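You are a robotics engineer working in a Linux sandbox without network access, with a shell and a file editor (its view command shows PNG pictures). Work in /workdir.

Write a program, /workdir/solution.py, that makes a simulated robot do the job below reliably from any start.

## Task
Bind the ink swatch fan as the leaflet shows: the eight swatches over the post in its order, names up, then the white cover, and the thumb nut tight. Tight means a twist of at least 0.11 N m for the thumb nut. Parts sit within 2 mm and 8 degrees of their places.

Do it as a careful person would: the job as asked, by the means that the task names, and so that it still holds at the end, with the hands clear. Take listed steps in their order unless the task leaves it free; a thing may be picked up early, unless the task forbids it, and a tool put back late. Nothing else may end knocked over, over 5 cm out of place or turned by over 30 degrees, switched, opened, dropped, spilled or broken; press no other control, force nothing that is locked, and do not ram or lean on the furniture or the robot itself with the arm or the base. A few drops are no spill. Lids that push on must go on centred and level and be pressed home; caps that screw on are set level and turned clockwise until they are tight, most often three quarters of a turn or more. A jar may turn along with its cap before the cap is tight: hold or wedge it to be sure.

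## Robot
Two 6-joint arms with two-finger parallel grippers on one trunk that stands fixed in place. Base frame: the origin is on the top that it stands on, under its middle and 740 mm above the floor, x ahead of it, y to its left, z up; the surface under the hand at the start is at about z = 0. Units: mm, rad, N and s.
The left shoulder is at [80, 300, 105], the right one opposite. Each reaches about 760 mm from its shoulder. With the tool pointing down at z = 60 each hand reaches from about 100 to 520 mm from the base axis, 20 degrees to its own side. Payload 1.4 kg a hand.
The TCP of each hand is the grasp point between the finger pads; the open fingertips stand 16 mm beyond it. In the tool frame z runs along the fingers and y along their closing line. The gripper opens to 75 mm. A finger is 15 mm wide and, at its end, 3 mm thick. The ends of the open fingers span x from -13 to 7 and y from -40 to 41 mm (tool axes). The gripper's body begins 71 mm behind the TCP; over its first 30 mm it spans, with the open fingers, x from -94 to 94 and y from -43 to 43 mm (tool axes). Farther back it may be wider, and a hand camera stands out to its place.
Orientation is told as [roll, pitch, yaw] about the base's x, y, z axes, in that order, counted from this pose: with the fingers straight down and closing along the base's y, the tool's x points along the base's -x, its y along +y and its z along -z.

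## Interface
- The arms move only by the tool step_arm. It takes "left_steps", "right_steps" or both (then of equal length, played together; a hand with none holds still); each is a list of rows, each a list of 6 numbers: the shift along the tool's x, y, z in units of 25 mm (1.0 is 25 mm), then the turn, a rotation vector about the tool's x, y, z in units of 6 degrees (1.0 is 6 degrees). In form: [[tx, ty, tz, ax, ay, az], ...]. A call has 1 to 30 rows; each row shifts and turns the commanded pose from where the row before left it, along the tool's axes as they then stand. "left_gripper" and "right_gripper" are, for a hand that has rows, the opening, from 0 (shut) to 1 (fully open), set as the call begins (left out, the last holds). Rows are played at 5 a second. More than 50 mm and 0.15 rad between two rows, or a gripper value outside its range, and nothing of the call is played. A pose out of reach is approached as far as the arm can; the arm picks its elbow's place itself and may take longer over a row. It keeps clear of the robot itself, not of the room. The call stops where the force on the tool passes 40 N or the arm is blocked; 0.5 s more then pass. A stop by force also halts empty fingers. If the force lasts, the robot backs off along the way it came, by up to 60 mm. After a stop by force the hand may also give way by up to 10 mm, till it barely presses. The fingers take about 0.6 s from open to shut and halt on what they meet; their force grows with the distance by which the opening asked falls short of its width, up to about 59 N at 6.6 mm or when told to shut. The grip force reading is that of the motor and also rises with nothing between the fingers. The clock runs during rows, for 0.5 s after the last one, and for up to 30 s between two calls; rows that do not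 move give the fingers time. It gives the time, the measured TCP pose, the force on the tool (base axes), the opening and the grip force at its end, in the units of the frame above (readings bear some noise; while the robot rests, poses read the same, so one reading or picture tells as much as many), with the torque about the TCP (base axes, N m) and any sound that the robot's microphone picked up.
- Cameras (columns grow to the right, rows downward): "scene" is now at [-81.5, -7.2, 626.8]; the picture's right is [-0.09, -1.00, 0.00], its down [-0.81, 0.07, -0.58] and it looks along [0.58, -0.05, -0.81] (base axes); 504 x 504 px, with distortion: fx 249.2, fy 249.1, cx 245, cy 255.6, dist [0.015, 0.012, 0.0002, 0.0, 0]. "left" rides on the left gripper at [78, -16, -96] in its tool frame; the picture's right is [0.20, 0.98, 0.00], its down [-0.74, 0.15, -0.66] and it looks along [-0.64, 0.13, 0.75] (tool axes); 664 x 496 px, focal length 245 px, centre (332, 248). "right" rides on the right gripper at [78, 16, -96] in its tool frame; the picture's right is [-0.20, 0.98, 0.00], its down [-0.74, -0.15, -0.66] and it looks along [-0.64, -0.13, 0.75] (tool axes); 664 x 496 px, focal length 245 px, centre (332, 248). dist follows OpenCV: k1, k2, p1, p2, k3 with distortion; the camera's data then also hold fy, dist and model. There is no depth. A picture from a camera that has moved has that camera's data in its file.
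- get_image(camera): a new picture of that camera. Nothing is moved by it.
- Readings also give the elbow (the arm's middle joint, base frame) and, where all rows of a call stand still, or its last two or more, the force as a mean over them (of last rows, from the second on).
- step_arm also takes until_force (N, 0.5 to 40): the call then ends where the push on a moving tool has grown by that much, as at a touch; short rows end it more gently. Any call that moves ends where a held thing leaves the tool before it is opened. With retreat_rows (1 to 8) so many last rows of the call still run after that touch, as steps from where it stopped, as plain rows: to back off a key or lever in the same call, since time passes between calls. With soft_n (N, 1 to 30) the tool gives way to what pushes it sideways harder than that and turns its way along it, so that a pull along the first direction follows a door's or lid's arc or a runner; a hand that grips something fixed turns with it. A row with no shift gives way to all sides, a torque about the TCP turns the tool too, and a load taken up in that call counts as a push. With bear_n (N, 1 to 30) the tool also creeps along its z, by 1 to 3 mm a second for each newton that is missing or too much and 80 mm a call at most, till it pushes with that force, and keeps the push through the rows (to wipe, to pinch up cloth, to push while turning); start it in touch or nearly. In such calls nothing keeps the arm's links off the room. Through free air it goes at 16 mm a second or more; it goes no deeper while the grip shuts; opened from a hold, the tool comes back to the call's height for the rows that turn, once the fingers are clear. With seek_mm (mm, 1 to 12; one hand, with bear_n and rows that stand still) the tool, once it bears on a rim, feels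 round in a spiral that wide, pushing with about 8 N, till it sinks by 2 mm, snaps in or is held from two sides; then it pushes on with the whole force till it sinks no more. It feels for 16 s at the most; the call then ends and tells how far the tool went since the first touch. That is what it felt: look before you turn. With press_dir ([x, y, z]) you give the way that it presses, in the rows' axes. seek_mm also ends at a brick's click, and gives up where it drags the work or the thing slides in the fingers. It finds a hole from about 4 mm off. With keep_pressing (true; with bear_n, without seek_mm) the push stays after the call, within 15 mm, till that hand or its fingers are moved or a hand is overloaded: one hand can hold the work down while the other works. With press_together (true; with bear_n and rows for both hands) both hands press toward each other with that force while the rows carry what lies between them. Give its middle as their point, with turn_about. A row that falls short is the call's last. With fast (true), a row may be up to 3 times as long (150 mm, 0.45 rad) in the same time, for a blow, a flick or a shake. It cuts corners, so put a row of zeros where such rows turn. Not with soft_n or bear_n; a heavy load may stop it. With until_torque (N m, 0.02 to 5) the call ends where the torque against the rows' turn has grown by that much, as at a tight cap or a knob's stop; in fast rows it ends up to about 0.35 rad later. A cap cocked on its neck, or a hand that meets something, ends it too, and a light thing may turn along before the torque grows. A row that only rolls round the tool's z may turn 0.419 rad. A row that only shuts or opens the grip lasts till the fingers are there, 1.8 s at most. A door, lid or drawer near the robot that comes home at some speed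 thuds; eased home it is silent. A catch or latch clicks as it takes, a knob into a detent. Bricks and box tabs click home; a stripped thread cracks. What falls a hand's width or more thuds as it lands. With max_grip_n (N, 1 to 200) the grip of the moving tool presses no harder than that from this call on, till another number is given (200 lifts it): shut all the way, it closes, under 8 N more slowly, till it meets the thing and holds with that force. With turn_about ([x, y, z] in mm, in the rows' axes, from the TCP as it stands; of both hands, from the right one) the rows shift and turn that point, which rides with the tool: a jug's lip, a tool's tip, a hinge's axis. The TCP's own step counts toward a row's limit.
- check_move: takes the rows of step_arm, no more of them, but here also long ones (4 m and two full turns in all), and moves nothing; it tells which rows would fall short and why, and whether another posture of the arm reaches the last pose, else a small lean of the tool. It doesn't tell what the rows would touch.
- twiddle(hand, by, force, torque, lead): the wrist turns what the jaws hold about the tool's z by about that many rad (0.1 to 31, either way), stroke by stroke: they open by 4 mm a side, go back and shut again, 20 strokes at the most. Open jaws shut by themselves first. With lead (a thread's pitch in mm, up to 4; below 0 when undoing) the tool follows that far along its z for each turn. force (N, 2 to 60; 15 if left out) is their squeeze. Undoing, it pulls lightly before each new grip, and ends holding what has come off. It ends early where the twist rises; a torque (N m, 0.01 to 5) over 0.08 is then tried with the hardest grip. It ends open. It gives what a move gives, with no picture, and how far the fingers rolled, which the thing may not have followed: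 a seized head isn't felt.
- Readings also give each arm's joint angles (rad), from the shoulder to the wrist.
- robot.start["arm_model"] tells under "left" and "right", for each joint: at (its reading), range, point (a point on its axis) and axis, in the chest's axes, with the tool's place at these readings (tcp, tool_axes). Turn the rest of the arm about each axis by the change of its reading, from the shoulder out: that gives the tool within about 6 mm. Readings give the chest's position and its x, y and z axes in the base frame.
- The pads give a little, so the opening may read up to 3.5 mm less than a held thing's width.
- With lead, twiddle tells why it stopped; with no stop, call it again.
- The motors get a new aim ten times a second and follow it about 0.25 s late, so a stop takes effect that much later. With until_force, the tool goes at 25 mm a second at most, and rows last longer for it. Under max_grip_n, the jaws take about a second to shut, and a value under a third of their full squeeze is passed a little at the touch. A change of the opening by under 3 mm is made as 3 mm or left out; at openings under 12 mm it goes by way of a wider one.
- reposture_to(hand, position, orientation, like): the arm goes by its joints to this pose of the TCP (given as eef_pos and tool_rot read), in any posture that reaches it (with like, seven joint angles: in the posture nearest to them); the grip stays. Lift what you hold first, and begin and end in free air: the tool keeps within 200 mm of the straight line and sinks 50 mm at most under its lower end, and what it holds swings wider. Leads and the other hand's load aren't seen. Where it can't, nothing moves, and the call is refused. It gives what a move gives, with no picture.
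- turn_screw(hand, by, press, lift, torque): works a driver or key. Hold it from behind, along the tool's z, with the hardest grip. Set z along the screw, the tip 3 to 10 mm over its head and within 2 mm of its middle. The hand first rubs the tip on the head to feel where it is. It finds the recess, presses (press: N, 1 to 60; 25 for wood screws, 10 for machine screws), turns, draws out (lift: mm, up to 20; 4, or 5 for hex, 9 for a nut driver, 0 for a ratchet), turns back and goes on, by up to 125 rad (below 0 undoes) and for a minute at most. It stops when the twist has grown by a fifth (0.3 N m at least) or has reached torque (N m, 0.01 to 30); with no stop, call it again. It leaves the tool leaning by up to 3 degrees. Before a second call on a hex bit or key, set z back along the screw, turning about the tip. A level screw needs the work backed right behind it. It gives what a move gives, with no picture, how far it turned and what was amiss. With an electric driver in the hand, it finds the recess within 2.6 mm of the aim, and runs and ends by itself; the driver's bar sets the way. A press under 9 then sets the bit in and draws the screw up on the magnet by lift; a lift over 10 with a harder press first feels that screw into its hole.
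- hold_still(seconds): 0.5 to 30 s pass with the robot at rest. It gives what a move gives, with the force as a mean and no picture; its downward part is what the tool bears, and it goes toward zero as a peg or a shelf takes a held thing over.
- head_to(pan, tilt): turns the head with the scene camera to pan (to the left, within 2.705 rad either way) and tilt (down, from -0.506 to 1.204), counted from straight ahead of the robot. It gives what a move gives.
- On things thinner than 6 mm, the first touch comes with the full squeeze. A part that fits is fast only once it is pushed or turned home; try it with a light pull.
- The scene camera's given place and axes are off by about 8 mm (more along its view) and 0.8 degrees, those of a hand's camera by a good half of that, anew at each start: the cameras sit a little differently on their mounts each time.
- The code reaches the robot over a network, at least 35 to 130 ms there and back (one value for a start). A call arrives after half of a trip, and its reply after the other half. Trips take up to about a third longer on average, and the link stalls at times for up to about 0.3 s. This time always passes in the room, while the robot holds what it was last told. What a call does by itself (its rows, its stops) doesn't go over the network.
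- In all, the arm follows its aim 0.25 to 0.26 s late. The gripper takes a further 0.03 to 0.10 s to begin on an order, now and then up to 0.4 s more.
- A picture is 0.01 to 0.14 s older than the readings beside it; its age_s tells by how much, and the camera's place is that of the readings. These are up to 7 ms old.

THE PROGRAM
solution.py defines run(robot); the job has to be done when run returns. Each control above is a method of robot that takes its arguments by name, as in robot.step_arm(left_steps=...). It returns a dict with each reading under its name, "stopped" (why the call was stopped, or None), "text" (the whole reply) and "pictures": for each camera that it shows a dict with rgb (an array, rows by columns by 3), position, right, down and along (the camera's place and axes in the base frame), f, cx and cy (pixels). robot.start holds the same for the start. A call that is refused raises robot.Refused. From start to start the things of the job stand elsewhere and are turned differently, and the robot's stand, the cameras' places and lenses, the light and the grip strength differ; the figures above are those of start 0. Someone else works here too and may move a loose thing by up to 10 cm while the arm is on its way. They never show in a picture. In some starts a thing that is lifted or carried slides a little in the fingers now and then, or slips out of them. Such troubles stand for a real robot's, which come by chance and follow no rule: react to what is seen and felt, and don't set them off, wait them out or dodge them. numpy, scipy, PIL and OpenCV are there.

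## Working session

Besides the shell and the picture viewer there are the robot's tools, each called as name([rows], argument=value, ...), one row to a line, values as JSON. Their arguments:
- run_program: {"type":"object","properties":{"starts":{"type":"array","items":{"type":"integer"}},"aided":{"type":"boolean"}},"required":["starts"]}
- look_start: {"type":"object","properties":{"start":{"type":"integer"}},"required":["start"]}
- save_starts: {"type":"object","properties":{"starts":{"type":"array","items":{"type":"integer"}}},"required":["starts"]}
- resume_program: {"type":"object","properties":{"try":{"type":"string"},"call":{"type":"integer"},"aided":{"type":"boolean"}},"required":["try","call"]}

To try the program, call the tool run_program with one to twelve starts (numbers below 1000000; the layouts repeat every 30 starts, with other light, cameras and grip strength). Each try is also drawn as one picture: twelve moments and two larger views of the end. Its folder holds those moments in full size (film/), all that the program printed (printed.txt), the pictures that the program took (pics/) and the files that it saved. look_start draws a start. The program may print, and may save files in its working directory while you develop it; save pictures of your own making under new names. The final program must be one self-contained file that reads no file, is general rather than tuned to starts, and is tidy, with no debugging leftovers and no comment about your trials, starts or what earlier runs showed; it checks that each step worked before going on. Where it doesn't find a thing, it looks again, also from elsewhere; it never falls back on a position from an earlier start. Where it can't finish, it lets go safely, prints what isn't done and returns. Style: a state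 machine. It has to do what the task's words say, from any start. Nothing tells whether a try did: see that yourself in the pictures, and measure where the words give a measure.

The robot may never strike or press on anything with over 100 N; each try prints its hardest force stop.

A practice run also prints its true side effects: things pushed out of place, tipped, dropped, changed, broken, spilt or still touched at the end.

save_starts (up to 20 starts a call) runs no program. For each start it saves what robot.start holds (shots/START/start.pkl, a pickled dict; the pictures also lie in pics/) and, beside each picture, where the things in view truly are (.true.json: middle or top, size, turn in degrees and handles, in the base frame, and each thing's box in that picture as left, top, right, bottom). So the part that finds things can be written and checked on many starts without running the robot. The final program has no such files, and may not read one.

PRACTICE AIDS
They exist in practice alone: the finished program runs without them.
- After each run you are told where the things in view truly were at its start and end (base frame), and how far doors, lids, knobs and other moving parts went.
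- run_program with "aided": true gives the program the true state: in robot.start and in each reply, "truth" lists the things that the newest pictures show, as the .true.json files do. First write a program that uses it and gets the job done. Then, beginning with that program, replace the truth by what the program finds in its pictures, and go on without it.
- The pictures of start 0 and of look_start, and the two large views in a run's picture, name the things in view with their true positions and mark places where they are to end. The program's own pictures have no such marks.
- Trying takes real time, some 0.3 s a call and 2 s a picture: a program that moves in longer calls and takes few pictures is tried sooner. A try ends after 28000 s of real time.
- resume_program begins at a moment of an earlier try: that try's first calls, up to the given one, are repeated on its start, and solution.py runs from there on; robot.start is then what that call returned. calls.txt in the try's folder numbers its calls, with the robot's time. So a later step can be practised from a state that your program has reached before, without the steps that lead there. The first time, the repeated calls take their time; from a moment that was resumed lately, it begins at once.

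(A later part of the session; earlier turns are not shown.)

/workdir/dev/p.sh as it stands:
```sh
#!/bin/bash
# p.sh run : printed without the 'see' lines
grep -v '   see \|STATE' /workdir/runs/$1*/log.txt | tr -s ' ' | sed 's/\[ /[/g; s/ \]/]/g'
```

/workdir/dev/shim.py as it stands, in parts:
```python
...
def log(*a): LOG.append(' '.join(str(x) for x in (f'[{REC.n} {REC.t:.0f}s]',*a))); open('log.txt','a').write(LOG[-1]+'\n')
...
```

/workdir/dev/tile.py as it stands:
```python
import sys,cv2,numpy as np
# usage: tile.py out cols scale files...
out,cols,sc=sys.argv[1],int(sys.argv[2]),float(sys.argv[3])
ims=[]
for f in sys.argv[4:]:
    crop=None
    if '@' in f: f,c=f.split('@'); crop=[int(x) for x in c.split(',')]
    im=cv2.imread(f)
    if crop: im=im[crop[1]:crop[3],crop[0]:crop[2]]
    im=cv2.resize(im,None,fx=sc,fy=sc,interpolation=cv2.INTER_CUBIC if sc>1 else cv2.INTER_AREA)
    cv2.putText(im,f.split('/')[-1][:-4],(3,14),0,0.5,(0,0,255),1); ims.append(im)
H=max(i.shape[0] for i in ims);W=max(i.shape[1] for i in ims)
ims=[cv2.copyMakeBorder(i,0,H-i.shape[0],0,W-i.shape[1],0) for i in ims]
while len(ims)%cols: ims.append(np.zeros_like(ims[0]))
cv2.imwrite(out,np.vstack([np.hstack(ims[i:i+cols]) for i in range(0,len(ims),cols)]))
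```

run_program(starts=[0,1,15,4,5,7,8,9])

```text
start 0: the program ran to its end; ended at 782 s after 367 calls; force stops 0; side effects: none; picture: runs/017_start0/film.png
truly, at the start (base frame, mm): red swatch middle [252.0, 35.0, 20.0], turned 0.0 degrees; orange swatch middle [388.0, 35.0, 20.0], turned -180.0 degrees; yellow swatch middle [388.0, -285.0, 20.0], turned 0.0 degrees; green swatch middle [252.0, 175.0, 20.0], turned 0.0 degrees; blue swatch middle [252.0, -215.0, 20.0], turned -180.0 degrees; purple swatch middle [388.0, 175.0, 20.0], turned -180.0 degrees; brown swatch middle [388.0, -215.0, 20.0], turned 0.0 degrees; grey swatch middle [252.0, 105.0, 20.0], turned -180.0 degrees; fan front cover middle [388.0, 105.0, 21.0], turned 0.0 degrees; thumb nut middle [389.0, -337.0, 17.0], turned 173.0 degrees; fan back cover middle [320.0, -90.0, 32.0], turned -90.0 degrees; beige project board middle [320.0, -90.0, 23.0], turned -90.0 degrees; green t-shirt middle [521.0, 598.0, 34.0], its own corners (two of the hem, then the upper outer ends) [[489.0, 587.0, 13.0], [515.0, 580.0, 5.0], [579.0, 512.0, 5.0], [494.0, 698.0, 6.0]], the middle of its top edge [565.0, 615.0, 6.0], 21% lying open; shirt basket middle [520.0, 600.0, 43.0], turned -90.0 degrees; leaflet middle [578.0, -1.0, 133.0], turned -91.0 degrees; folded red t-shirt middle [95.0, 605.0, 31.0], turned -89.0 degrees
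truly, at the end (base frame, mm): red swatch middle [319.0, -90.0, 21.0], turned -90.0 degrees; orange swatch middle [319.0, -90.0, 23.0], turned -90.0 degrees; yellow swatch middle [319.0, -90.0, 25.0], turned -90.0 degrees; green swatch middle [320.0, -90.0, 27.0], turned -89.0 degrees; blue swatch middle [319.0, -90.0, 29.0], turned -90.0 degrees; purple swatch middle [319.0, -90.0, 31.0], turned -90.0 degrees; brown swatch middle [320.0, -90.0, 33.0], turned -90.0 degrees; grey swatch middle [252.0, 105.0, 20.0], turned -180.0 degrees; fan front cover middle [388.0, 105.0, 21.0], turned 0.0 degrees; thumb nut middle [389.0, -337.0, 17.0], turned 173.0 degrees; folded red t-shirt middle [95.0, 605.0, 31.0], turned -89.0 degrees; folded red t-shirt middle [105.0, 609.0, 10.0], turned -91.0 degrees; green t-shirt middle [521.0, 598.0, 34.0], its own corners (two of the hem, then the upper outer ends) [[489.0, 587.0, 13.0], [515.0, 580.0, 5.0], [579.0, 512.0, 5.0], [494.0, 698.0, 6.0]], the middle of its top edge [565.0, 615.0, 6.0], 21% lying open; shirt basket middle [520.0, 600.0, 43.0], turned -90.0 degrees; fan back cover middle [320.0, -90.0, 32.0], turned -90.0 degrees; beige project board middle [320.0, -90.0, 23.0], turned -90.0 degrees
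thread: stopped in row 1 (left hand): the held thing left the tool; the commanded pose is now the measured one
Not done: these parts are not on the post: grey, cover, nut
real 1112 cpu 40

start 1: the program ran to its end; ended at 796 s after 422 calls; force stops 0; side effects: none; picture: runs/017_start1/film.png
truly, at the start (base frame, mm): red swatch middle [202.0, 85.0, 20.0], turned 0.0 degrees; orange swatch middle [338.0, 85.0, 20.0], turned -180.0 degrees; yellow swatch middle [338.0, -235.0, 20.0], turned 0.0 degrees; green swatch middle [202.0, 225.0, 20.0], turned 0.0 degrees; blue swatch middle [202.0, -165.0, 20.0], turned -180.0 degrees; purple swatch middle [338.0, 225.0, 20.0], turned -180.0 degrees; brown swatch middle [338.0, -165.0, 20.0], turned 0.0 degrees; grey swatch middle [202.0, 155.0, 20.0], turned -180.0 degrees; fan front cover middle [338.0, 155.0, 21.0], turned 0.0 degrees; thumb nut middle [315.0, -317.0, 17.0], turned -15.0 degrees; leaflet middle [522.0, -28.0, 133.0], turned -90.0 degrees; fan back cover middle [270.0, -40.0, 32.0], turned -90.0 degrees; beige project board middle [270.0, -40.0, 23.0], turned -90.0 degrees; green t-shirt middle [471.0, 648.0, 34.0], its own corners (two of the hem, then the upper outer ends) [[439.0, 637.0, 13.0], [465.0, 630.0, 5.0], [529.0, 562.0, 5.0], [444.0, 748.0, 6.0]], the middle of its top edge [515.0, 665.0, 6.0], 21% lying open; shirt basket middle [470.0, 650.0, 43.0], turned -90.0 degrees
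truly, at the end (base frame, mm): red swatch middle [270.0, -39.0, 21.0], turned -91.0 degrees; yellow swatch middle [269.0, -40.0, 25.0], turned -91.0 degrees; green swatch middle [270.0, -40.0, 27.0], turned -90.0 degrees; blue swatch middle [270.0, -40.0, 29.0], turned -90.0 degrees; purple swatch middle [270.0, -40.0, 31.0], turned -90.0 degrees; brown swatch middle [270.0, -40.0, 33.0], turned -90.0 degrees; grey swatch middle [270.0, -40.0, 35.0], turned -90.0 degrees; fan front cover middle [269.0, -40.0, 37.0], turned -91.0 degrees; thumb nut middle [270.0, 5.0, 45.0], turned -15.0 degrees; folded red t-shirt middle [45.0, 655.0, 31.0], turned -89.0 degrees; folded red t-shirt middle [55.0, 659.0, 10.0], turned -91.0 degrees; green t-shirt middle [471.0, 648.0, 34.0], its own corners (two of the hem, then the upper outer ends) [[439.0, 637.0, 13.0], [465.0, 630.0, 5.0], [529.0, 562.0, 5.0], [444.0, 748.0, 6.0]], the middle of its top edge [515.0, 665.0, 6.0], 21% lying open; shirt basket middle [470.0, 650.0, 43.0], turned -90.0 degrees; fan back cover middle [270.0, -40.0, 32.0], turned -90.0 degrees; beige project board middle [270.0, -40.0, 23.0], turned -90.0 degrees
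The fan is bound and its nut is tight.
real 1744 cpu 28

start 15: the program ran to its end; ended at 948 s after 412 calls; force stops 0; side effects: none; picture: runs/017_start15/film.png
truly, at the start (base frame, mm): red swatch middle [252.0, 185.0, 20.0], turned 0.0 degrees; orange swatch middle [388.0, 185.0, 20.0], turned 180.0 degrees; yellow swatch middle [388.0, -135.0, 20.0], turned 0.0 degrees; green swatch middle [252.0, 325.0, 20.0], turned 0.0 degrees; blue swatch middle [252.0, -65.0, 20.0], turned 180.0 degrees; purple swatch middle [388.0, 325.0, 20.0], turned 180.0 degrees; brown swatch middle [388.0, -65.0, 20.0], turned 0.0 degrees; grey swatch middle [252.0, 255.0, 20.0], turned 180.0 degrees; fan front cover middle [388.0, 255.0, 21.0], turned 0.0 degrees; thumb nut middle [468.0, -182.0, 11.0], turned -52.0 degrees; fan back cover middle [320.0, 60.0, 32.0], turned -90.0 degrees; beige project board middle [320.0, 60.0, 23.0], turned -90.0 degrees; leaflet middle [580.0, 60.0, 133.0], turned -90.0 degrees
truly, at the end (base frame, mm): yellow swatch middle [319.0, 59.0, 25.0], turned -90.0 degrees; blue swatch middle [319.0, 59.0, 29.0], turned -90.0 degrees; brown swatch middle [319.0, 60.0, 32.0], turned -90.0 degrees; grey swatch middle [319.0, 60.0, 34.0], turned -90.0 degrees; fan front cover middle [320.0, 59.0, 37.0], turned -89.0 degrees; thumb nut middle [468.0, -182.0, 11.0], turned -53.0 degrees; folded red t-shirt middle [95.0, 755.0, 31.0], turned -89.0 degrees; folded red t-shirt middle [105.0, 759.0, 10.0], turned -91.0 degrees; fan back cover middle [320.0, 60.0, 32.0], turned -90.0 degrees; beige project board middle [320.0, 60.0, 23.0], turned -90.0 degrees; green t-shirt middle [521.0, 748.0, 34.0], its own corners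 (two of the hem, then the upper outer ends) [[489.0, 737.0, 13.0], [515.0, 730.0, 5.0], [579.0, 662.0, 5.0], [494.0, 848.0, 6.0]], the middle of its top edge [565.0, 765.0, 6.0], 21% lying open; shirt basket middle [520.0, 750.0, 43.0], turned -90.0 degrees
Not done: these parts are not on the post: nut
real 2803 cpu 1531

start 4: the program ran to its end; ended at 887 s after 474 calls; force stops 0; side effects: none; picture: runs/017_start4/film.png
truly, at the start (base frame, mm): red swatch middle [252.0, 135.0, 20.0], turned 0.0 degrees; orange swatch middle [388.0, 135.0, 20.0], turned -180.0 degrees; yellow swatch middle [388.0, -185.0, 20.0], turned 0.0 degrees; green swatch middle [252.0, 275.0, 20.0], turned 0.0 degrees; blue swatch middle [252.0, -115.0, 20.0], turned -180.0 degrees; purple swatch middle [388.0, 275.0, 20.0], turned -180.0 degrees; brown swatch middle [388.0, -115.0, 20.0], turned 0.0 degrees; grey swatch middle [252.0, 205.0, 20.0], turned -180.0 degrees; fan front cover middle [388.0, 205.0, 21.0], turned 0.0 degrees; thumb nut middle [278.0, -284.0, 17.0], turned 54.0 degrees; fan back cover middle [320.0, 10.0, 32.0], turned -90.0 degrees; beige project board middle [320.0, 10.0, 23.0], turned -90.0 degrees; leaflet middle [583.0, -7.0, 133.0], turned -91.0 degrees; green t-shirt middle [521.0, 698.0, 34.0], its own corners (two of the hem, then the upper outer ends) [[489.0, 687.0, 13.0], [515.0, 680.0, 5.0], [579.0, 612.0, 5.0], [494.0, 798.0, 6.0]], the middle of its top edge [565.0, 715.0, 6.0], 21% lying open; shirt basket middle [520.0, 700.0, 43.0], turned -90.0 degrees
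truly, at the end (base frame, mm): orange swatch middle [320.0, 11.0, 23.0], turned -91.0 degrees; green swatch middle [320.0, 11.0, 27.0], turned -91.0 degrees; brown swatch middle [319.0, 11.0, 33.0], turned -91.0 degrees; grey swatch middle [320.0, 10.0, 35.0], turned -90.0 degrees; fan front cover middle [320.0, 11.0, 37.0], turned -91.0 degrees; thumb nut middle [320.0, 55.0, 45.0], turned 4.0 degrees; folded red t-shirt middle [95.0, 705.0, 31.0], turned -89.0 degrees; folded red t-shirt middle [105.0, 709.0, 10.0], turned -91.0 degrees; green t-shirt middle [521.0, 698.0, 34.0], its own corners (two of the hem, then the upper outer ends) [[489.0, 687.0, 13.0], [515.0, 680.0, 5.0], [579.0, 612.0, 5.0], [494.0, 798.0, 6.0]], the middle of its top edge [565.0, 715.0, 6.0], 21% lying open; shirt basket middle [520.0, 700.0, 43.0], turned -90.0 degrees
thread: stopped in row 1 (left hand): the held thing left the tool; the commanded pose is now the measured one
thread: stopped in row 1 (left hand): the held thing left the tool; the commanded pose is now the measured one
The fan is bound and its nut is tight.
real 1855 cpu 45

start 5: the program ran to its end; ended at 825 s after 446 calls; force stops 0; side effects: none; picture: runs/017_start5/film.png
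truly, at the start (base frame, mm): red swatch middle [202.0, 185.0, 20.0], turned 0.0 degrees; orange swatch middle [338.0, 185.0, 20.0], turned -180.0 degrees; yellow swatch middle [338.0, -135.0, 20.0], turned 0.0 degrees; green swatch middle [202.0, 325.0, 20.0], turned 0.0 degrees; blue swatch middle [202.0, -65.0, 20.0], turned -180.0 degrees; purple swatch middle [338.0, 325.0, 20.0], turned -180.0 degrees; brown swatch middle [338.0, -65.0, 20.0], turned 0.0 degrees; grey swatch middle [202.0, 255.0, 20.0], turned -180.0 degrees; fan front cover middle [338.0, 255.0, 21.0], turned 0.0 degrees; thumb nut middle [238.0, -202.0, 17.0], turned -1.0 degrees; leaflet middle [530.0, 60.0, 133.0], turned -90.0 degrees; fan back cover middle [270.0, 60.0, 32.0], turned -90.0 degrees; beige project board middle [270.0, 60.0, 23.0], turned -90.0 degrees
truly, at the end (base frame, mm): orange swatch middle [270.0, 61.0, 23.0], turned -90.0 degrees; blue swatch middle [270.0, 61.0, 29.0], turned -90.0 degrees; fan front cover middle [270.0, 61.0, 37.0], turned -90.0 degrees; thumb nut middle [270.0, 105.0, 45.0], turned 159.0 degrees; folded red t-shirt middle [45.0, 755.0, 31.0], turned -89.0 degrees; folded red t-shirt middle [55.0, 759.0, 10.0], turned -91.0 degrees; green t-shirt middle [471.0, 748.0, 34.0], its own corners (two of the hem, then the upper outer ends) [[439.0, 737.0, 13.0], [465.0, 730.0, 5.0], [529.0, 662.0, 5.0], [444.0, 848.0, 6.0]], the middle of its top edge [515.0, 765.0, 6.0], 21% lying open; fan back cover middle [270.0, 60.0, 32.0], turned -90.0 degrees; shirt basket middle [470.0, 750.0, 43.0], turned -90.0 degrees; beige project board middle [270.0, 60.0, 23.0], turned -90.0 degrees
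The fan is bound and its nut is tight.
real 1725 cpu 32

start 7: the program ran to its end; ended at 1467 s after 854 calls; force stops 0; side effects: none; picture: runs/017_start7/film.png
truly, at the start (base frame, mm): red swatch middle [302.0, 185.0, 20.0], turned 0.0 degrees; orange swatch middle [438.0, 185.0, 20.0], turned -180.0 degrees; yellow swatch middle [438.0, -135.0, 20.0], turned 0.0 degrees; green swatch middle [302.0, 325.0, 20.0], turned 0.0 degrees; blue swatch middle [302.0, -65.0, 20.0], turned -180.0 degrees; purple swatch middle [438.0, 325.0, 20.0], turned -180.0 degrees; brown swatch middle [438.0, -65.0, 20.0], turned 0.0 degrees; grey swatch middle [302.0, 255.0, 20.0], turned -180.0 degrees; fan front cover middle [438.0, 255.0, 21.0], turned 0.0 degrees; thumb nut middle [288.0, -222.0, 17.0], turned -128.0 degrees; fan back cover middle [370.0, 60.0, 32.0], turned -90.0 degrees; beige project board middle [370.0, 60.0, 23.0], turned -90.0 degrees; leaflet middle [630.0, 60.0, 133.0], turned -90.0 degrees
truly, at the end (base frame, mm): red swatch middle [371.0, 61.0, 21.0], turned -90.0 degrees; orange swatch middle [371.0, 61.0, 23.0], turned -90.0 degrees; yellow swatch middle [371.0, 60.0, 25.0], turned -90.0 degrees; green swatch middle [291.0, 70.0, 11.0], turned 90.0 degrees; blue swatch middle [302.0, -65.0, 20.0], turned 180.0 degrees; purple swatch middle [438.0, 325.0, 20.0], turned 180.0 degrees; brown swatch middle [438.0, -65.0, 20.0], turned 0.0 degrees; grey swatch middle [302.0, 255.0, 20.0], turned 180.0 degrees; fan front cover middle [438.0, 255.0, 21.0], turned 0.0 degrees; thumb nut middle [288.0, -222.0, 17.0], turned -128.0 degrees; folded red t-shirt middle [145.0, 755.0, 31.0], turned -89.0 degrees;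 fan back cover middle [371.0, 61.0, 32.0], turned -90.0 degrees; beige project board middle [370.0, 60.0, 23.0], turned -90.0 degrees; folded red t-shirt middle [155.0, 759.0, 10.0], turned -91.0 degrees
Not done: these parts are not on the post: green, blue, purple, brown, grey, cover, nut
real 2602 cpu 43

start 8: the program ran to its end; ended at 786 s after 428 calls; force stops 0; side effects: none; picture: runs/017_start8/film.png
truly, at the start (base frame, mm): red swatch middle [202.0, 135.0, 20.0], turned 0.0 degrees; orange swatch middle [338.0, 135.0, 20.0], turned -180.0 degrees; yellow swatch middle [338.0, -185.0, 20.0], turned 0.0 degrees; green swatch middle [202.0, 275.0, 20.0], turned 0.0 degrees; blue swatch middle [202.0, -115.0, 20.0], turned -180.0 degrees; purple swatch middle [338.0, 275.0, 20.0], turned -180.0 degrees; brown swatch middle [338.0, -115.0, 20.0], turned 0.0 degrees; grey swatch middle [202.0, 205.0, 20.0], turned -180.0 degrees; fan front cover middle [338.0, 205.0, 21.0], turned 0.0 degrees; thumb nut middle [384.0, -261.0, 17.0], turned -170.0 degrees; leaflet middle [529.0, 21.0, 133.0], turned -89.0 degrees; fan back cover middle [270.0, 10.0, 32.0], turned -90.0 degrees; beige project board middle [270.0, 10.0, 23.0], turned -90.0 degrees; green t-shirt middle [471.0, 698.0, 34.0], its own corners (two of the hem, then the upper outer ends) [[439.0, 687.0, 13.0], [465.0, 680.0, 5.0], [529.0, 612.0, 5.0], [444.0, 798.0, 6.0]], the middle of its top edge [515.0, 715.0, 6.0], 21% lying open; shirt basket middle [470.0, 700.0, 43.0], turned -90.0 degrees
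truly, at the end (base frame, mm): red swatch middle [269.0, 9.0, 21.0], turned -91.0 degrees; orange swatch middle [269.0, 9.0, 23.0], turned -91.0 degrees; yellow swatch middle [270.0, 9.0, 25.0], turned -91.0 degrees; green swatch middle [269.0, 9.0, 27.0], turned -91.0 degrees; blue swatch middle [269.0, 9.0, 29.0], turned -91.0 degrees; purple swatch middle [269.0, 9.0, 31.0], turned -91.0 degrees; brown swatch middle [270.0, 9.0, 33.0], turned -90.0 degrees; grey swatch middle [269.0, 9.0, 35.0], turned -91.0 degrees; fan front cover middle [269.0, 9.0, 37.0], turned -90.0 degrees; thumb nut middle [270.0, 54.0, 45.0], turned 102.0 degrees; folded red t-shirt middle [45.0, 705.0, 31.0], turned -89.0 degrees; folded red t-shirt middle [55.0, 709.0, 10.0], turned -91.0 degrees; green t-shirt middle [471.0, 698.0, 34.0], its own corners (two of the hem, then the upper outer ends) [[439.0, 687.0, 13.0], [465.0, 680.0, 5.0], [529.0, 612.0, 5.0], [444.0, 798.0, 6.0]], the middle of its top edge [515.0, 715.0, 6.0], 21% lying open; shirt basket middle [470.0, 700.0, 43.0], turned -90.0 degrees; fan back cover middle [270.0, 9.0, 32.0], turned -90.0 degrees; beige project board middle [270.0, 9.0, 23.0], turned -90.0 degrees
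turn_nut: stopped in row 6 (right hand): the held thing left the tool; the commanded pose is now the measured one
The fan is bound and its nut is tight.
real 1751 cpu 31

start 9: the program ran to its end; ended at 1058 s after 572 calls; force stops 0; side effects: none; picture: runs/017_start9/film.png
truly, at the start (base frame, mm): red swatch middle [252.0, 85.0, 20.0], turned 0.0 degrees; orange swatch middle [388.0, 85.0, 20.0], turned -180.0 degrees; yellow swatch middle [388.0, -235.0, 20.0], turned 0.0 degrees; green swatch middle [252.0, 225.0, 20.0], turned 0.0 degrees; blue swatch middle [252.0, -165.0, 20.0], turned -180.0 degrees; purple swatch middle [388.0, 225.0, 20.0], turned -180.0 degrees; brown swatch middle [388.0, -165.0, 20.0], turned 0.0 degrees; grey swatch middle [252.0, 155.0, 20.0], turned -180.0 degrees; fan front cover middle [388.0, 155.0, 21.0], turned 0.0 degrees; thumb nut middle [255.0, -83.0, 17.0], turned 175.0 degrees; fan back cover middle [320.0, -40.0, 32.0], turned -90.0 degrees; beige project board middle [320.0, -40.0, 23.0], turned -90.0 degrees; leaflet middle [585.0, -38.0, 133.0], turned -91.0 degrees; green t-shirt middle [521.0, 648.0, 34.0], its own corners (two of the hem, then the upper outer ends) [[489.0, 637.0, 13.0], [515.0, 630.0, 5.0], [579.0, 562.0, 5.0], [494.0, 748.0, 6.0]], the middle of its top edge [565.0, 665.0, 6.0], 21% lying open; shirt basket middle [520.0, 650.0, 43.0], turned -90.0 degrees
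truly, at the end (base frame, mm): red swatch middle [321.0, -39.0, 21.0], turned -90.0 degrees; orange swatch middle [320.0, -39.0, 23.0], turned -90.0 degrees; yellow swatch middle [320.0, -40.0, 25.0], turned -90.0 degrees; green swatch middle [321.0, -40.0, 27.0], turned -90.0 degrees; blue swatch middle [321.0, -39.0, 29.0], turned -90.0 degrees; purple swatch middle [320.0, -40.0, 31.0], turned -90.0 degrees; brown swatch middle [321.0, -40.0, 33.0], turned -90.0 degrees; grey swatch middle [321.0, -41.0, 43.0], turned 90.0 degrees; fan front cover middle [388.0, 155.0, 21.0], turned 0.0 degrees; thumb nut middle [255.0, -82.0, 17.0], turned 176.0 degrees; folded red t-shirt middle [95.0, 655.0, 31.0], turned -89.0 degrees; folded red t-shirt middle [105.0, 659.0, 10.0], turned -91.0 degrees; green t-shirt middle [521.0, 648.0, 34.0], its own corners (two of the hem, then the upper outer ends) [[489.0, 637.0, 13.0], [515.0, 630.0, 5.0], [579.0, 562.0, 5.0], [494.0, 748.0, 6.0]], the middle of its top edge [565.0, 665.0, 6.0], 21% lying open; shirt basket middle [520.0, 650.0, 43.0], turned -90.0 degrees; fan back cover middle [320.0, -40.0, 32.0], turned -90.0 degrees; beige project board middle [320.0, -40.0, 23.0], turned -90.0 degrees
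thread: stopped in row 9 (left hand): the held thing left the tool; the commanded pose is now the measured one
pick: the green part isn't as it was in the fingers
thread: stopped in row 1 (left hand): the held thing left the tool; the commanded pose is now the measured one
thread: the grey part isn't as it was in the fingers
thread: the grey part isn't as it was in the fingers
thread: the grey part isn't as it was in the fingers
thread: the grey part isn't as it was in the fingers
thread: the grey part isn't as it was in the fingers
thread: the grey part isn't as it was in the fingers
thread: the grey part isn't as it was in the fingers
thread: the grey part isn't as it was in the fingers
thread: the grey part isn't as it was in the fingers
Not done: these parts are not on the post: grey, cover, nut
real 1965 cpu 40
```

```bash
cd /workdir; cat > dev/q.sh <<'E'
#!/bin/bash
# q.sh run from to : log lines of a call range
awk -v a=$2 -v b=$3 '{n=substr($1,2)+0} n>=a && n<=b' /workdir/runs/$1/log.txt | tr -s ' ' | sed 's/\[ /[/g; s/ \]/]/g; s/np.float32//g' | cut -c1-${4:-190}
E
chmod +x dev/q.sh; dev/p.sh 017_start0 | grep -n 'PRINT\|STOPP' ; dev/p.sh 017_start0 | grep 'bound\|touch' | cut -c1-120 | tail -12; dev/q.sh 017_start0 285 325 | grep -v 'find'
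```

```text
42:[56 112s] STOPPED step_arm stopped in row 1 (left hand): the held thing left the tool; the commanded pose is now the measured one
43:[56 112s] PRINT thread: stopped in row 1 (left hand): the held thing left the tool; the commanded pose is now the measured one
148:[367 782s] PRINT Not done: these parts are not on the post: grey, cover, nut
[78 156s] touch [-0.89 0.18 -7.42] aim [0. 0. 0.] 1.1 [1.2, -1.1, 1.4] [-36.82 0.03 28.21]
[83 161s] bound [-0.9 -1.4 4. 0. 0. -0.]
[114 222s] touch [-1.29 0.81 -8.1] aim [0. 0. 0.] 0.3 [1.0, -1.2, 1.0] [-38.34 0.31 26.89]
[119 227s] bound [-0.6 -1.1 6. 0. 0. 0.2]
[133 254s] touch [-0.21 0.84 -5.2] aim [0. 0. 0.] 0.2 [0.0, -0.6, 1.5] [-39.94 0.02 20.43]
[138 258s] bound [0.3 -0.6 8. 0. 0. 1.1]
[168 316s] touch [-1.08 -0.21 -8.14] aim [0. 0. 0.] 0.2 [-0.1, 1.4, -0.2] [-37.39 0.03 27.61]
[173 320s] bound [-0.2 0.3 10. 0. 0. 0.2]
[202 373s] touch [-0.85 0.47 -7.52] aim [0. 0. 0.] 0.4 [-0.6, -0.3, 0.7] [-38.16 -0.08 27.27]
[207 378s] bound [-1.1 -1. 12. 0. 0. -0.1]
[236 436s] touch [-1.08 -0.12 -6.01] aim [0. 0. 0.] 0.4 [0.6, 0.1, 1.5] [-37.97 0.11 27.87]
[241 440s] bound [-0.9 0.2 14. 0. 0. 0.]
[285 557s] refit grey (101, 110) True [-0.5 -0.3 -0. 0. -0. -0.]
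[285 557s] see l [0.1 -0.3 -0.1 -0. 0. 0.] n1 [234 245] boa134/134 blo36/38 bro24/27 cov40/46 
[285 557s] STATE plan grey
[285 557s] plan grey right 0 -35 (array([237.6 , -85.46, 12.]), 90)
[285 557s] STATE pick grey
[289 569s] see r [-0.4 -0.2 -0.9 -0. -0.1 0.] n1 [259 281] boa89/89 blo34/35 bro8/8 cov34/39 gre94/110 
[291 572s] refit grey (97, 110) False [0. 0.2 0. -0. -0. 0.]
[291 572s] see r [1.1 -0.7 0.5 -0.1 0. -0.] n1 [197 210] boa82/83 blo17/17 gre98/110 
[292 573s] STATE locate grey
[295 584s] refit grey (99, 110) True [-0.3 -0.3 0. 0. -0. -0.]
[295 584s] see l [-0.3 -0.1 0.3 0. -0. -0.] n1 [232 237] boa131/131 blo37/37 bro21/22 cov43/47 
[295 584s] STATE plan grey
[295 584s] plan grey right 0 -35 (array([237.6 , -85.46, 12.]), 90)
[295 584s] STATE pick grey
[299 597s] see r [-0.2 -0.4 -1.3 -0.1 -0. -0.] n1 [246 269] boa88/88 blo33/35 cov36/36 gre89/110 
[301 599s] refit grey (93, 110) False [0. 0.3 0. 0. -0. 0.1]
[301 599s] see r [0.7 -0.1 0. -0.1 -0. 0.1] n1 [188 207] boa82/83 blo14/14 gre92/110 
[302 600s] STATE locate grey
[305 612s] refit grey (101, 110) True [-0.5 -0.3 0. 0. -0. 0.]
[305 612s] see l [0.3 0. -0.1 0. 0. -0.] n1 [230 234] boa130/130 blo37/37 bro21/21 cov42/46 
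[305 612s] STATE plan grey
[305 612s] plan grey right 0 -35 (array([237.6 , -85.46, 12.]), 90)
[305 612s] STATE pick grey
[309 624s] see r [-0. -0.8 -0.8 -0. 0. -0.1] n1 [254 270] boa88/88 blo33/35 cov35/37 gre98/110 
[311 627s] refit grey (92, 110) False [0. 0.3 0. 0. -0. 0.1]
[311 627s] see r [1.1 -0.3 0.4 -0.1 -0. 0.] n1 [191 209] boa82/83 blo16/16 gre93/110 
[312 628s] STATE locate grey
[315 639s] refit grey (103, 110) True [-0.4 -0.4 -0. 0. 0. -0.]
[315 639s] see l [-0.1 -0.2 0.1 -0. 0. 0.1] n1 [232 242] boa131/132 blo35/37 bro24/27 cov42/46 
[315 639s] STATE plan grey
[315 639s] plan grey right 0 -35 (array([237.6 , -85.46, 12.]), 90)
[315 639s] STATE pick grey
[319 652s] see r [-0.4 -0.7 -0.9 -0.1 0. -0.1] n1 [239 260] boa88/88 blo30/32 cov29/30 gre92/110 
[321 654s] refit grey (90, 110) False [-0. 0.3 0. 0. -0. -0.]
[321 654s] see r [1.1 0.1 0.2 -0. -0. -0.] n1 [186 210] boa82/84 blo15/16 gre89/110 
[322 656s] STATE locate grey
[325 667s] refit grey (101, 110) True [-0.5 -0.2 -0. 0. -0. -0.1]
[325 667s] see l [0.2 0.3 -0.1 0. -0. -0.1] n1 [235 244] boa132/133 blo36/38 bro25/27 cov42/46 
[325 667s] STATE plan grey
[325 667s] plan grey right 0 -35 (array([237.6 , -85.46, 12.]), 90)
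[325 667s] STATE pick grey
```

```bash
cd /workdir; dev/p.sh 017_start7 | grep 'touch\|plan\|PRINT\|in hand' | cut -c1-130 | sed -n '1,52p'
```

```text
[13 30s] plan red left 0 40.0 None
[21 41s] in hand [-41. 0.47 10.87]
[26 52s] touch [0.41 -1.12 -4.39] aim [0. 0. 0.] 0.2 [-1.0, 0.8, 2.1] [-40.55 0.4 10.87]
[31 56s] plan orange left 0 -35 (array([286.22, 56.05, 12.]), -135)
[39 70s] in hand [-35.57 0.14 12.54]
[46 83s] plan orange left 0 40.0 None
[55 100s] in hand [-40.21 0.02 15.54]
[62 115s] touch [-0.12 -0.08 -5.71] aim [0. 0. 0.] 0.3 [-0.2, 1.0, 1.5] [-40.18 0.04 15.48]
[67 120s] plan yellow right 0 35 (array([286.22, 56.05, 12.]), 135)
[76 137s] in hand [-36.24 -0.22 11.14]
[82 147s] plan yellow left 0 40.0 None
[91 167s] in hand [-39.5 0.3 15.97]
[96 177s] touch [-0.35 -0.54 -5.22] aim [0. 0. 0.] 0.2 [0.1, 0.2, 1.6] [-39.1 0.35 15.48]
[101 182s] plan green left 15 0 (array([296.22, 56.11, 12.]), 75)
[109 195s] in hand [1.07 0.12 10.25]
[115 206s] plan green left 0 40.0 None
[124 223s] in hand [-40.83 0.56 16.]
[129 231s] touch [0.17 0.87 -0.6] aim [0. 0. 0.] 0.4 [0.6, -0.3, 5.8] [-40.66 0.56 16.28]
[132 236s] touch [0.23 -0.08 -0.91] aim [0.06 -0.22 -0.36] 0.6 [0.7, -2.0, 4.6] [-40.84 0.61 16.67]
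[135 242s] touch [1.38 -0.18 -0.77] aim [0.12 -0.42 -0.69] 0.8 [2.5, -2.0, 6.5] [-40.82 0.59 16.91]
[138 247s] touch [0.82 -0.33 -0.8] aim [0.13 -0.46 -0.74] 0.4 [2.9, -1.8, 5.3] [-41.06 0.59 17.05]
[141 253s] touch [0.39 -0.78 -0.85] aim [-0.11 -0.53 -0.77] 0.6 [3.1, -1.6, 6.5] [-40.92 0.59 17.23]
[144 258s] touch [1.57 -1.63 -0.96] aim [0.44 -0.71 -0.82] 0.3 [3.0, -1.6, 6.2] [-40.86 0.61 17.3]
[147 264s] touch [0.44 -1.02 -0.86] aim [0.04 -0.15 -0.9] 0.2 [3.0, -1.4, 6.2] [-40.99 0.6 17.3]
[151 271s] touch [0.08 -1.17 -1.07] aim [-0.08 -1. -0.88] 0.3 [2.5, -1.3, 5.5] [-41.09 0.63 17.42]
[155 278s] touch [1.52 -0.23 -1.22] aim [0.7 -0.44 -0.99] 0.7 [1.2, -1.6, 6.8] [-40.85 0.6 17.39]
[158 284s] touch [-0.19 -0.99 -1.02] aim [-0.37 -0.48 -1.13] 0.3 [2.0, -0.6, 5.2] [-40.79 0.59 17.37]
[161 289s] touch [1.28 -2.41 -1.04] aim [0.47 -1.27 -1.06] 0.7 [3.0, -1.9, 7.0] [-41.13 0.6 17.51]
[164 294s] touch [1.1 -0.92 -1.03] aim [0.4 0.02 -1.05] 0.2 [1.3, -2.0, 6.1] [-41.09 0.61 17.55]
[168 302s] touch [0.11 -1.31 -0.92] aim [-0.47 -1.04 -1.04] 0.7 [3.0, -2.7, 6.9] [-40.9 0.55 17.5]
[172 309s] touch [0.41 -1.06 -0.89] aim [0.95 -0.79 -0.97] 0.1 [3.8, -2.4, 7.3] [-41.02 0.59 17.55]
[178 317s] plan green left 0 40.0 None
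[186 327s] in hand [-42.36 0.3 15.96]
[191 336s] touch [0.49 -0.15 -1.13] aim [0. 0. 0.] 0.1 [1.3, -2.0, 5.0] [-42.29 0.37 16.02]
[194 342s] touch [0.24 -0.27 -1.] aim [0.12 -0.43 -0.68] 0.2 [2.6, -2.1, 6.0] [-42.33 0.35 15.98]
[197 347s] touch [0.54 -1.4 -0.97] aim [0.15 -0.54 -0.87] 0.6 [2.1, -2.3, 5.5] [-42.3 0.32 15.9]
[200 352s] touch [1.29 -1.35 -0.9] aim [0.17 -0.58 -0.93] 0.4 [2.2, -2.4, 7.1] [-42.28 0.32 15.86]
[203 358s] touch [1.01 -1.44 -1.12] aim [-0.08 -0.61 -0.91] 0.2 [3.1, -2.4, 6.3] [-42.43 0.39 16.04]
[206 363s] touch [1.68 -1.02 -1.01] aim [0.48 -0.83 -1.04] 0.7 [2.1, -1.6, 4.6] [-42.26 0.36 15.96]
[209 369s] touch [1.16 -0.64 -0.86] aim [0.07 -0.22 -1.02] 0.6 [3.0, -2.1, 6.6] [-42.28 0.32 15.85]
[212 374s] touch [1.35 -1.55 -0.98] aim [-0.07 -1.02 -0.92] 0.5 [4.2, -3.1, 5.9] [-42.32 0.37 15.96]
[216 381s] touch [2.38 -0.48 -0.8] aim [0.69 -0.4 -0.96] 0.4 [2.5, -3.5, 6.5] [-42.25 0.34 15.88]
[221 391s] touch [-0.17 -0.33 -1.01] aim [-0.42 -0.3 -0.86] 0.2 [2.7, -3.3, 6.7] [-42.34 0.38 15.96]
[224 396s] touch [1.05 -2.02 -1.1] aim [0.45 -1.19 -0.95] 0.3 [2.7, -1.6, 6.0] [-42.43 0.4 16.05]
[228 404s] touch [0.13 -0.06 -1.03] aim [0.39 0.03 -1.04] 0.2 [1.8, 0.0, 6.1] [-42.31 0.41 16.05]
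[231 409s] touch [0.05 -1.61 -0.8] aim [-0.47 -1.02 -1.03] 0.5 [-0.4, 0.5, 3.6] [-42.23 0.37 15.93]
[234 415s] touch [0.87 -0.94 -0.84] aim [0.93 -0.72 -0.89] 0.5 [2.4, -1.7, 6.1] [-42.27 0.39 15.91]
[240 423s] plan green left 0 40.0 None
[248 433s] in hand [-40.93 0.38 16.2]
[255 446s] touch [-0.29 -0.26 -1.16] aim [0. 0. 0.] 0.4 [1.7, -1.2, 4.4] [-40.89 0.46 16.61]
[258 451s] touch [0.84 0.05 -1.1] aim [0.13 -0.42 -0.7] 1.2 [4.1, -3.1, 6.4] [-40.64 0.47 17.07]
[261 457s] touch [0.8 -1.31 -1.18] aim [0.17 -0.57 -0.94] 0.4 [2.3, -1.9, 6.1] [-40.94 0.51 17.22]
```

```bash
cd /workdir; grep -o "^\[[0-9]* .*'green': ([^)]*)" runs/017_start7/log.txt | sed 's/see \(.\).*{/\1 {/' ; for r in runs/017*; do grep -o "'[a-z]*': ([A-Za-z]*, [-0-9.]*)" $r/log.txt | tr -d "'" | tr '\n' ' '; echo; done; python3 dev/tile.py view/t.png 2 0.6 runs/017_start7/o/{006,008,010,013}.jpg
```

```text
[4 7s] survey {'board': (267, 270), 'back': (89, 96), 'red': (96, 96), 'orange': (95, 96), 'yellow': (96, 96), 'green': (96, 96)
[10 23s]    l {'red': (None, -1.4), 'orange': (True, 0.71), 'green': (None, -1.54)
[13 30s]    l {'red': (True, -2.46), 'green': (True, -0.11)
[15 34s]    l {'green': (True, 1.21)
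yellow: (True, -1.19) blue: (True, 1.9) brown: (None, 0.0) brown: (True, -1.13) red: (True, -1.17) green: (None, -1.02) purple: (True, 0.05) orange: (None, 1.33) green: (True, -0.81) purple: (True, 0.9) orange: (True, 0.43) grey: (None, -0.42) cover: (True, 0.15) cover: (False, -1.54) orange: (True, 0.66) grey: (True, 0.24) grey: (True, 0.19) grey: (True, 0.2) grey: (True, 1.56) 
yellow: (True, -1.09) blue: (True, 0.76) brown: (True, -1.3) red: (None, -1.35) orange: (None, 0.47) green: (None, -0.95) purple: (True, 0.02) grey: (None, 1.04) cover: (False, -1.19) red: (True, -2.3) orange: (True, 1.1) green: (True, -0.74) purple: (True, 0.59) grey: (True, 1.44) 
yellow: (True, -1.44) blue: (True, 0.72) brown: (True, -1.31) red: (None, -1.28) orange: (True, 0.57) green: (None, -1.04) purple: (True, 1.2) grey: (None, 1.12) cover: (False, -2.1) red: (True, -2.57) green: (True, -1.98) grey: (True, 2.48) 
yellow: (True, -0.89) blue: (True, 1.63) brown: (True, -0.42) red: (None, -1.35) orange: (True, 0.48) green: (None, -0.65) purple: (True, 0.02) grey: (None, 0.98) cover: (False, -1.44) red: (True, -2.19) green: (True, -0.64) purple: (True, 0.54) grey: (True, 1.27) yellow: (True, 1.53) yellow: (True, 1.44) 
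yellow: (True, -1.43) blue: (True, 0.59) brown: (True, -1.3) red: (None, -1.42) orange: (True, 0.68) green: (None, -1.09) purple: (True, 1.24) grey: (None, 0.9) cover: (False, -2.34) red: (True, -2.73) green: (True, -1.04) grey: (True, 1.9) 
yellow: (True, -0.94) blue: (True, 0.73) brown: (True, -1.33) red: (None, -1.4) orange: (True, 0.71) green: (None, -1.54) purple: (True, 0.89) grey: (None, -1.16) cover: (False, -2.0) red: (True, -2.46) green: (True, -0.11) grey: (True, 1.41) green: (True, 1.21) 
yellow: (True, -1.19) blue: (True, 0.64) brown: (True, -1.21) red: (None, -1.38) orange: (True, 0.44) green: (None, -0.98) purple: (True, 0.65) grey: (None, 1.01) cover: (False, -1.81) red: (True, -2.34) green: (True, -0.7) grey: (True, 1.8) 
yellow: (True, 0.05) blue: (True, 1.43) brown: (True, -0.65) yellow: (True, 2.22) red: (True, -1.38) orange: (None, 0.52) green: (None, -0.81) purple: (True, 0.03) grey: (True, -1.05) cover: (False, -1.81) orange: (True, 1.42) green: (True, -0.71) purple: (True, 0.61) yellow: (True, -2.21) green: (True, 2.19) brown: (True, -1.24) 
```

View /workdir/view/t.png

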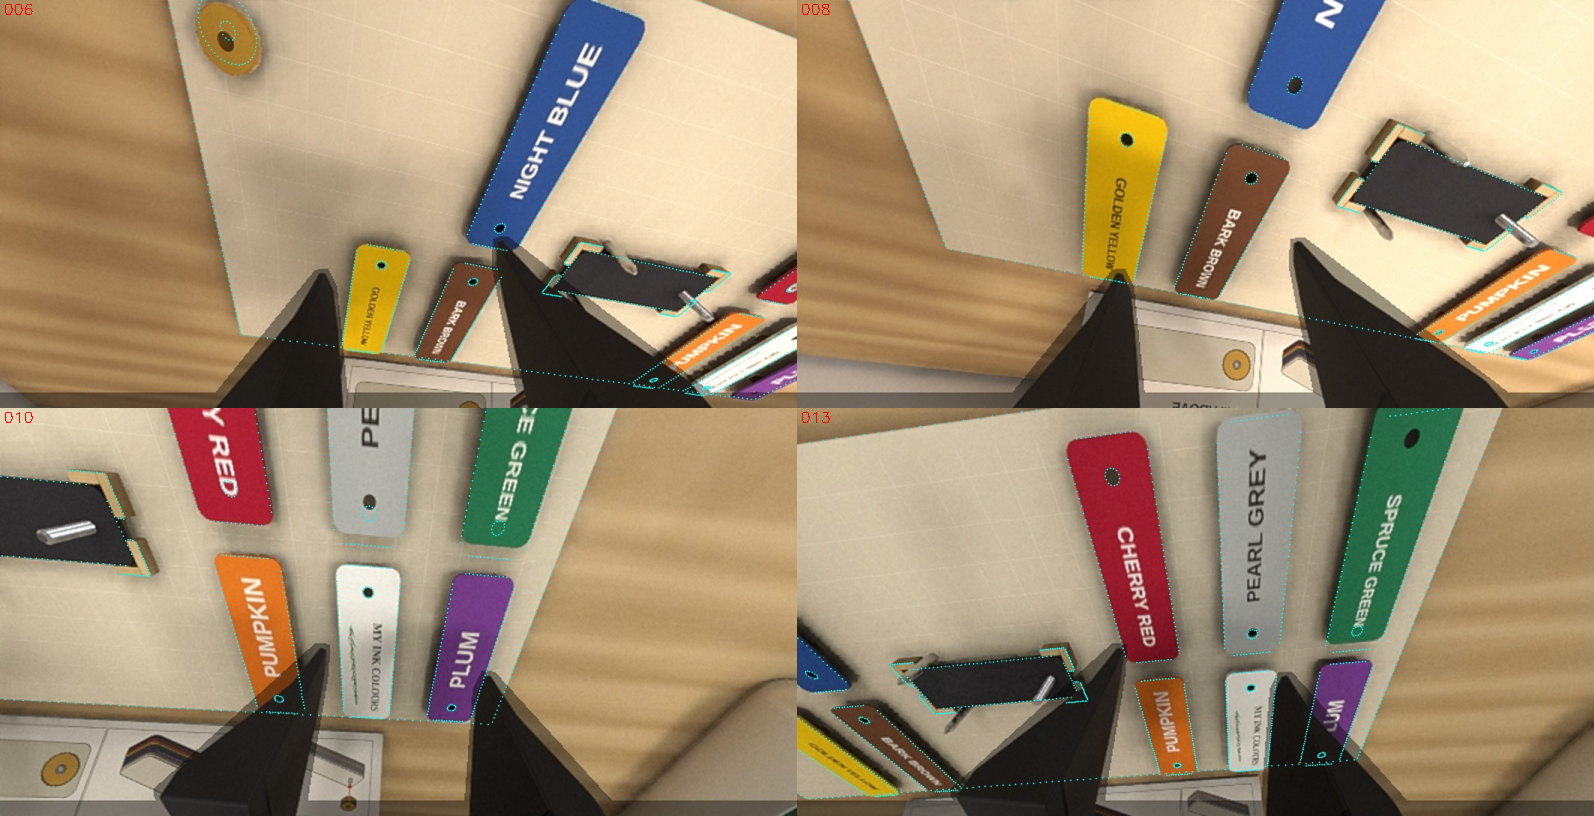

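```bash
cd /workdir; for s in 0 4 8 9; do echo == $s; dev/p.sh 017_start$s | grep -B1 -A7 'PRINT.*\(left the\|green part\)' | grep -v 'STOPPED\|find' | cut -c1-150; done; dev/p.sh 017_start9 | grep 'PRINT.*grey' | head -2
```

```text
== 0
[56 112s] PRINT thread: stopped in row 1 (left hand): the held thing left the tool; the commanded pose is now the measured one
[64 128s] refit orange (86, 86) True [1.2 5. -9.2 -0. -0. -1.]
[64 128s] plan orange left -15 40.0 None
[71 145s] grip 1 37.1 22.6 [0.4 -1.1 1.2 -0.3 -0.1 0.2]
== 4
[93 171s] PRINT thread: stopped in row 1 (left hand): the held thing left the tool; the commanded pose is now the measured one
[99 184s] refit yellow (84, 96) True [9.2 -3.2 -9.2 0. 0. -2.1]
[99 184s] plan yellow left 0 40.0 None
[105 193s] grip 1 37.4 22.8 [-1.1 -1.1 2.4 -0.4 0.1 0.1]
[107 194s] in hand [-38.21 -0.08 38.37]
[108 196s] PRINT thread: stopped in row 1 (left hand): the held thing left the tool; the commanded pose is now the measured one
[114 209s] refit yellow (93, 96) True [10.1 -4.6 -12.8 -0.8 -1.8 -2.2]
[116 222s] refit yellow (103, 110) True [-0.8 0.8 3.6 0.8 1.8 0.1]
[116 222s] plan yellow left 0 40.0 None
[122 231s] grip 1 37.4 22.5 [-0.4 -1.3 2.8 -0.3 0.1 0.4]
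[124 233s] in hand [-40.4 0.21 15.85]
[129 243s] touch [-0.37 0.14 -5.28] aim [0. 0. 0.] 0.5 [1.5, -0.7, 1.3] [-39.45 0.23 14.58]
== 8
[412 753s] PRINT turn_nut: stopped in row 6 (right hand): the held thing left the tool; the commanded pose is now the measured one
[418 763s] nut True -0.8 [0.96 1.8 1.86]
[422 771s] stroke 3.6 [0.2, 0.23, 0.27] 22.6 [2.89 3.57 12.72] idle 0.06
[426 779s] nut True -0.7 [-0.6 1.52 0.38]
[428 786s] PRINT The fan is bound and its nut is tight.
== 9
[93 170s] PRINT thread: stopped in row 9 (left hand): the held thing left the tool; the commanded pose is now the measured one
[96 172s] accept {'yellow': (78, 110)} 0.14583333333333334 True [-0.29 0.54 -0.] [0. 0. -0.6]
[99 182s] refit nut (25, 62) False [-0.3 0. -0. 0. 0. 2.3]
[99 182s] accept {'yellow': (74, 110)} 0.15625 True [-0.2 -0.15 -0.] [-0. -0. -0.33]
[101 189s] refit nut (25, 62) False [-0.4 0.1 -0. -0. -0. 0.2]
[101 189s] accept {'yellow': (82, 110)} 0.16666666666666666 True [-0.68 0. -0.01] [0. 0. -0.08]
--
[163 302s] grip 2 37.3 22.0 [-1.1 1.5 1.4 0.3 -0. 0.4]
[164 303s] PRINT pick: the green part isn't as it was in the fingers
[170 317s] refit green (96, 96) True [6. -1.8 -9.2 0. -0. -0.2]
[170 317s] plan green left 0 40.0 None
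[178 336s] grip 1 37.3 22.6 [0.8 0.9 1.3 0.3 -0.1 0.2]
[180 337s] in hand [-41.78 0.22 15.8]
[185 349s] touch [0.3 0.07 -7.09] aim [0. 0. 0.] 0.3 [-0.3, 2.6, 0.7] [-41.51 0.23 15.99]
[187 351s] lowered [1.15 -1.24] [1.2 -1.2 0.2 -0.2 -0.3 0.1] [1.4, -1.5, 2.1]
--
[284 524s] PRINT thread: stopped in row 1 (left hand): the held thing left the tool; the commanded pose is now the measured one
[291 540s] refit brown (95, 96) True [9.7 0.6 -9.2 -0. -0. -0.]
[291 540s] plan brown left 0 40.0 None
[297 553s] grip 1 37.3 21.5 [-0.2 -0.1 1.5 -0.2 0.1 0.2]
[299 554s] in hand [-40.59 0.07 16.16]
[306 572s] touch [1.98 -0.2 0.3] aim [0. 0. 0.] 1.9 [1.6, -2.5, 7.5] [-39.84 -0.01 16.93]
[310 580s] touch [-0.03 -0.38 -8.24] aim [-0.03 0.13 0.18] 0.1 [0.0, -0.1, 0.9] [-40.09 0.09 17.23]
[326 603s] PRINT thread: the grey part isn't as it was in the fingers
[431 799s] PRINT thread: the grey part isn't as it was in the fingers
```

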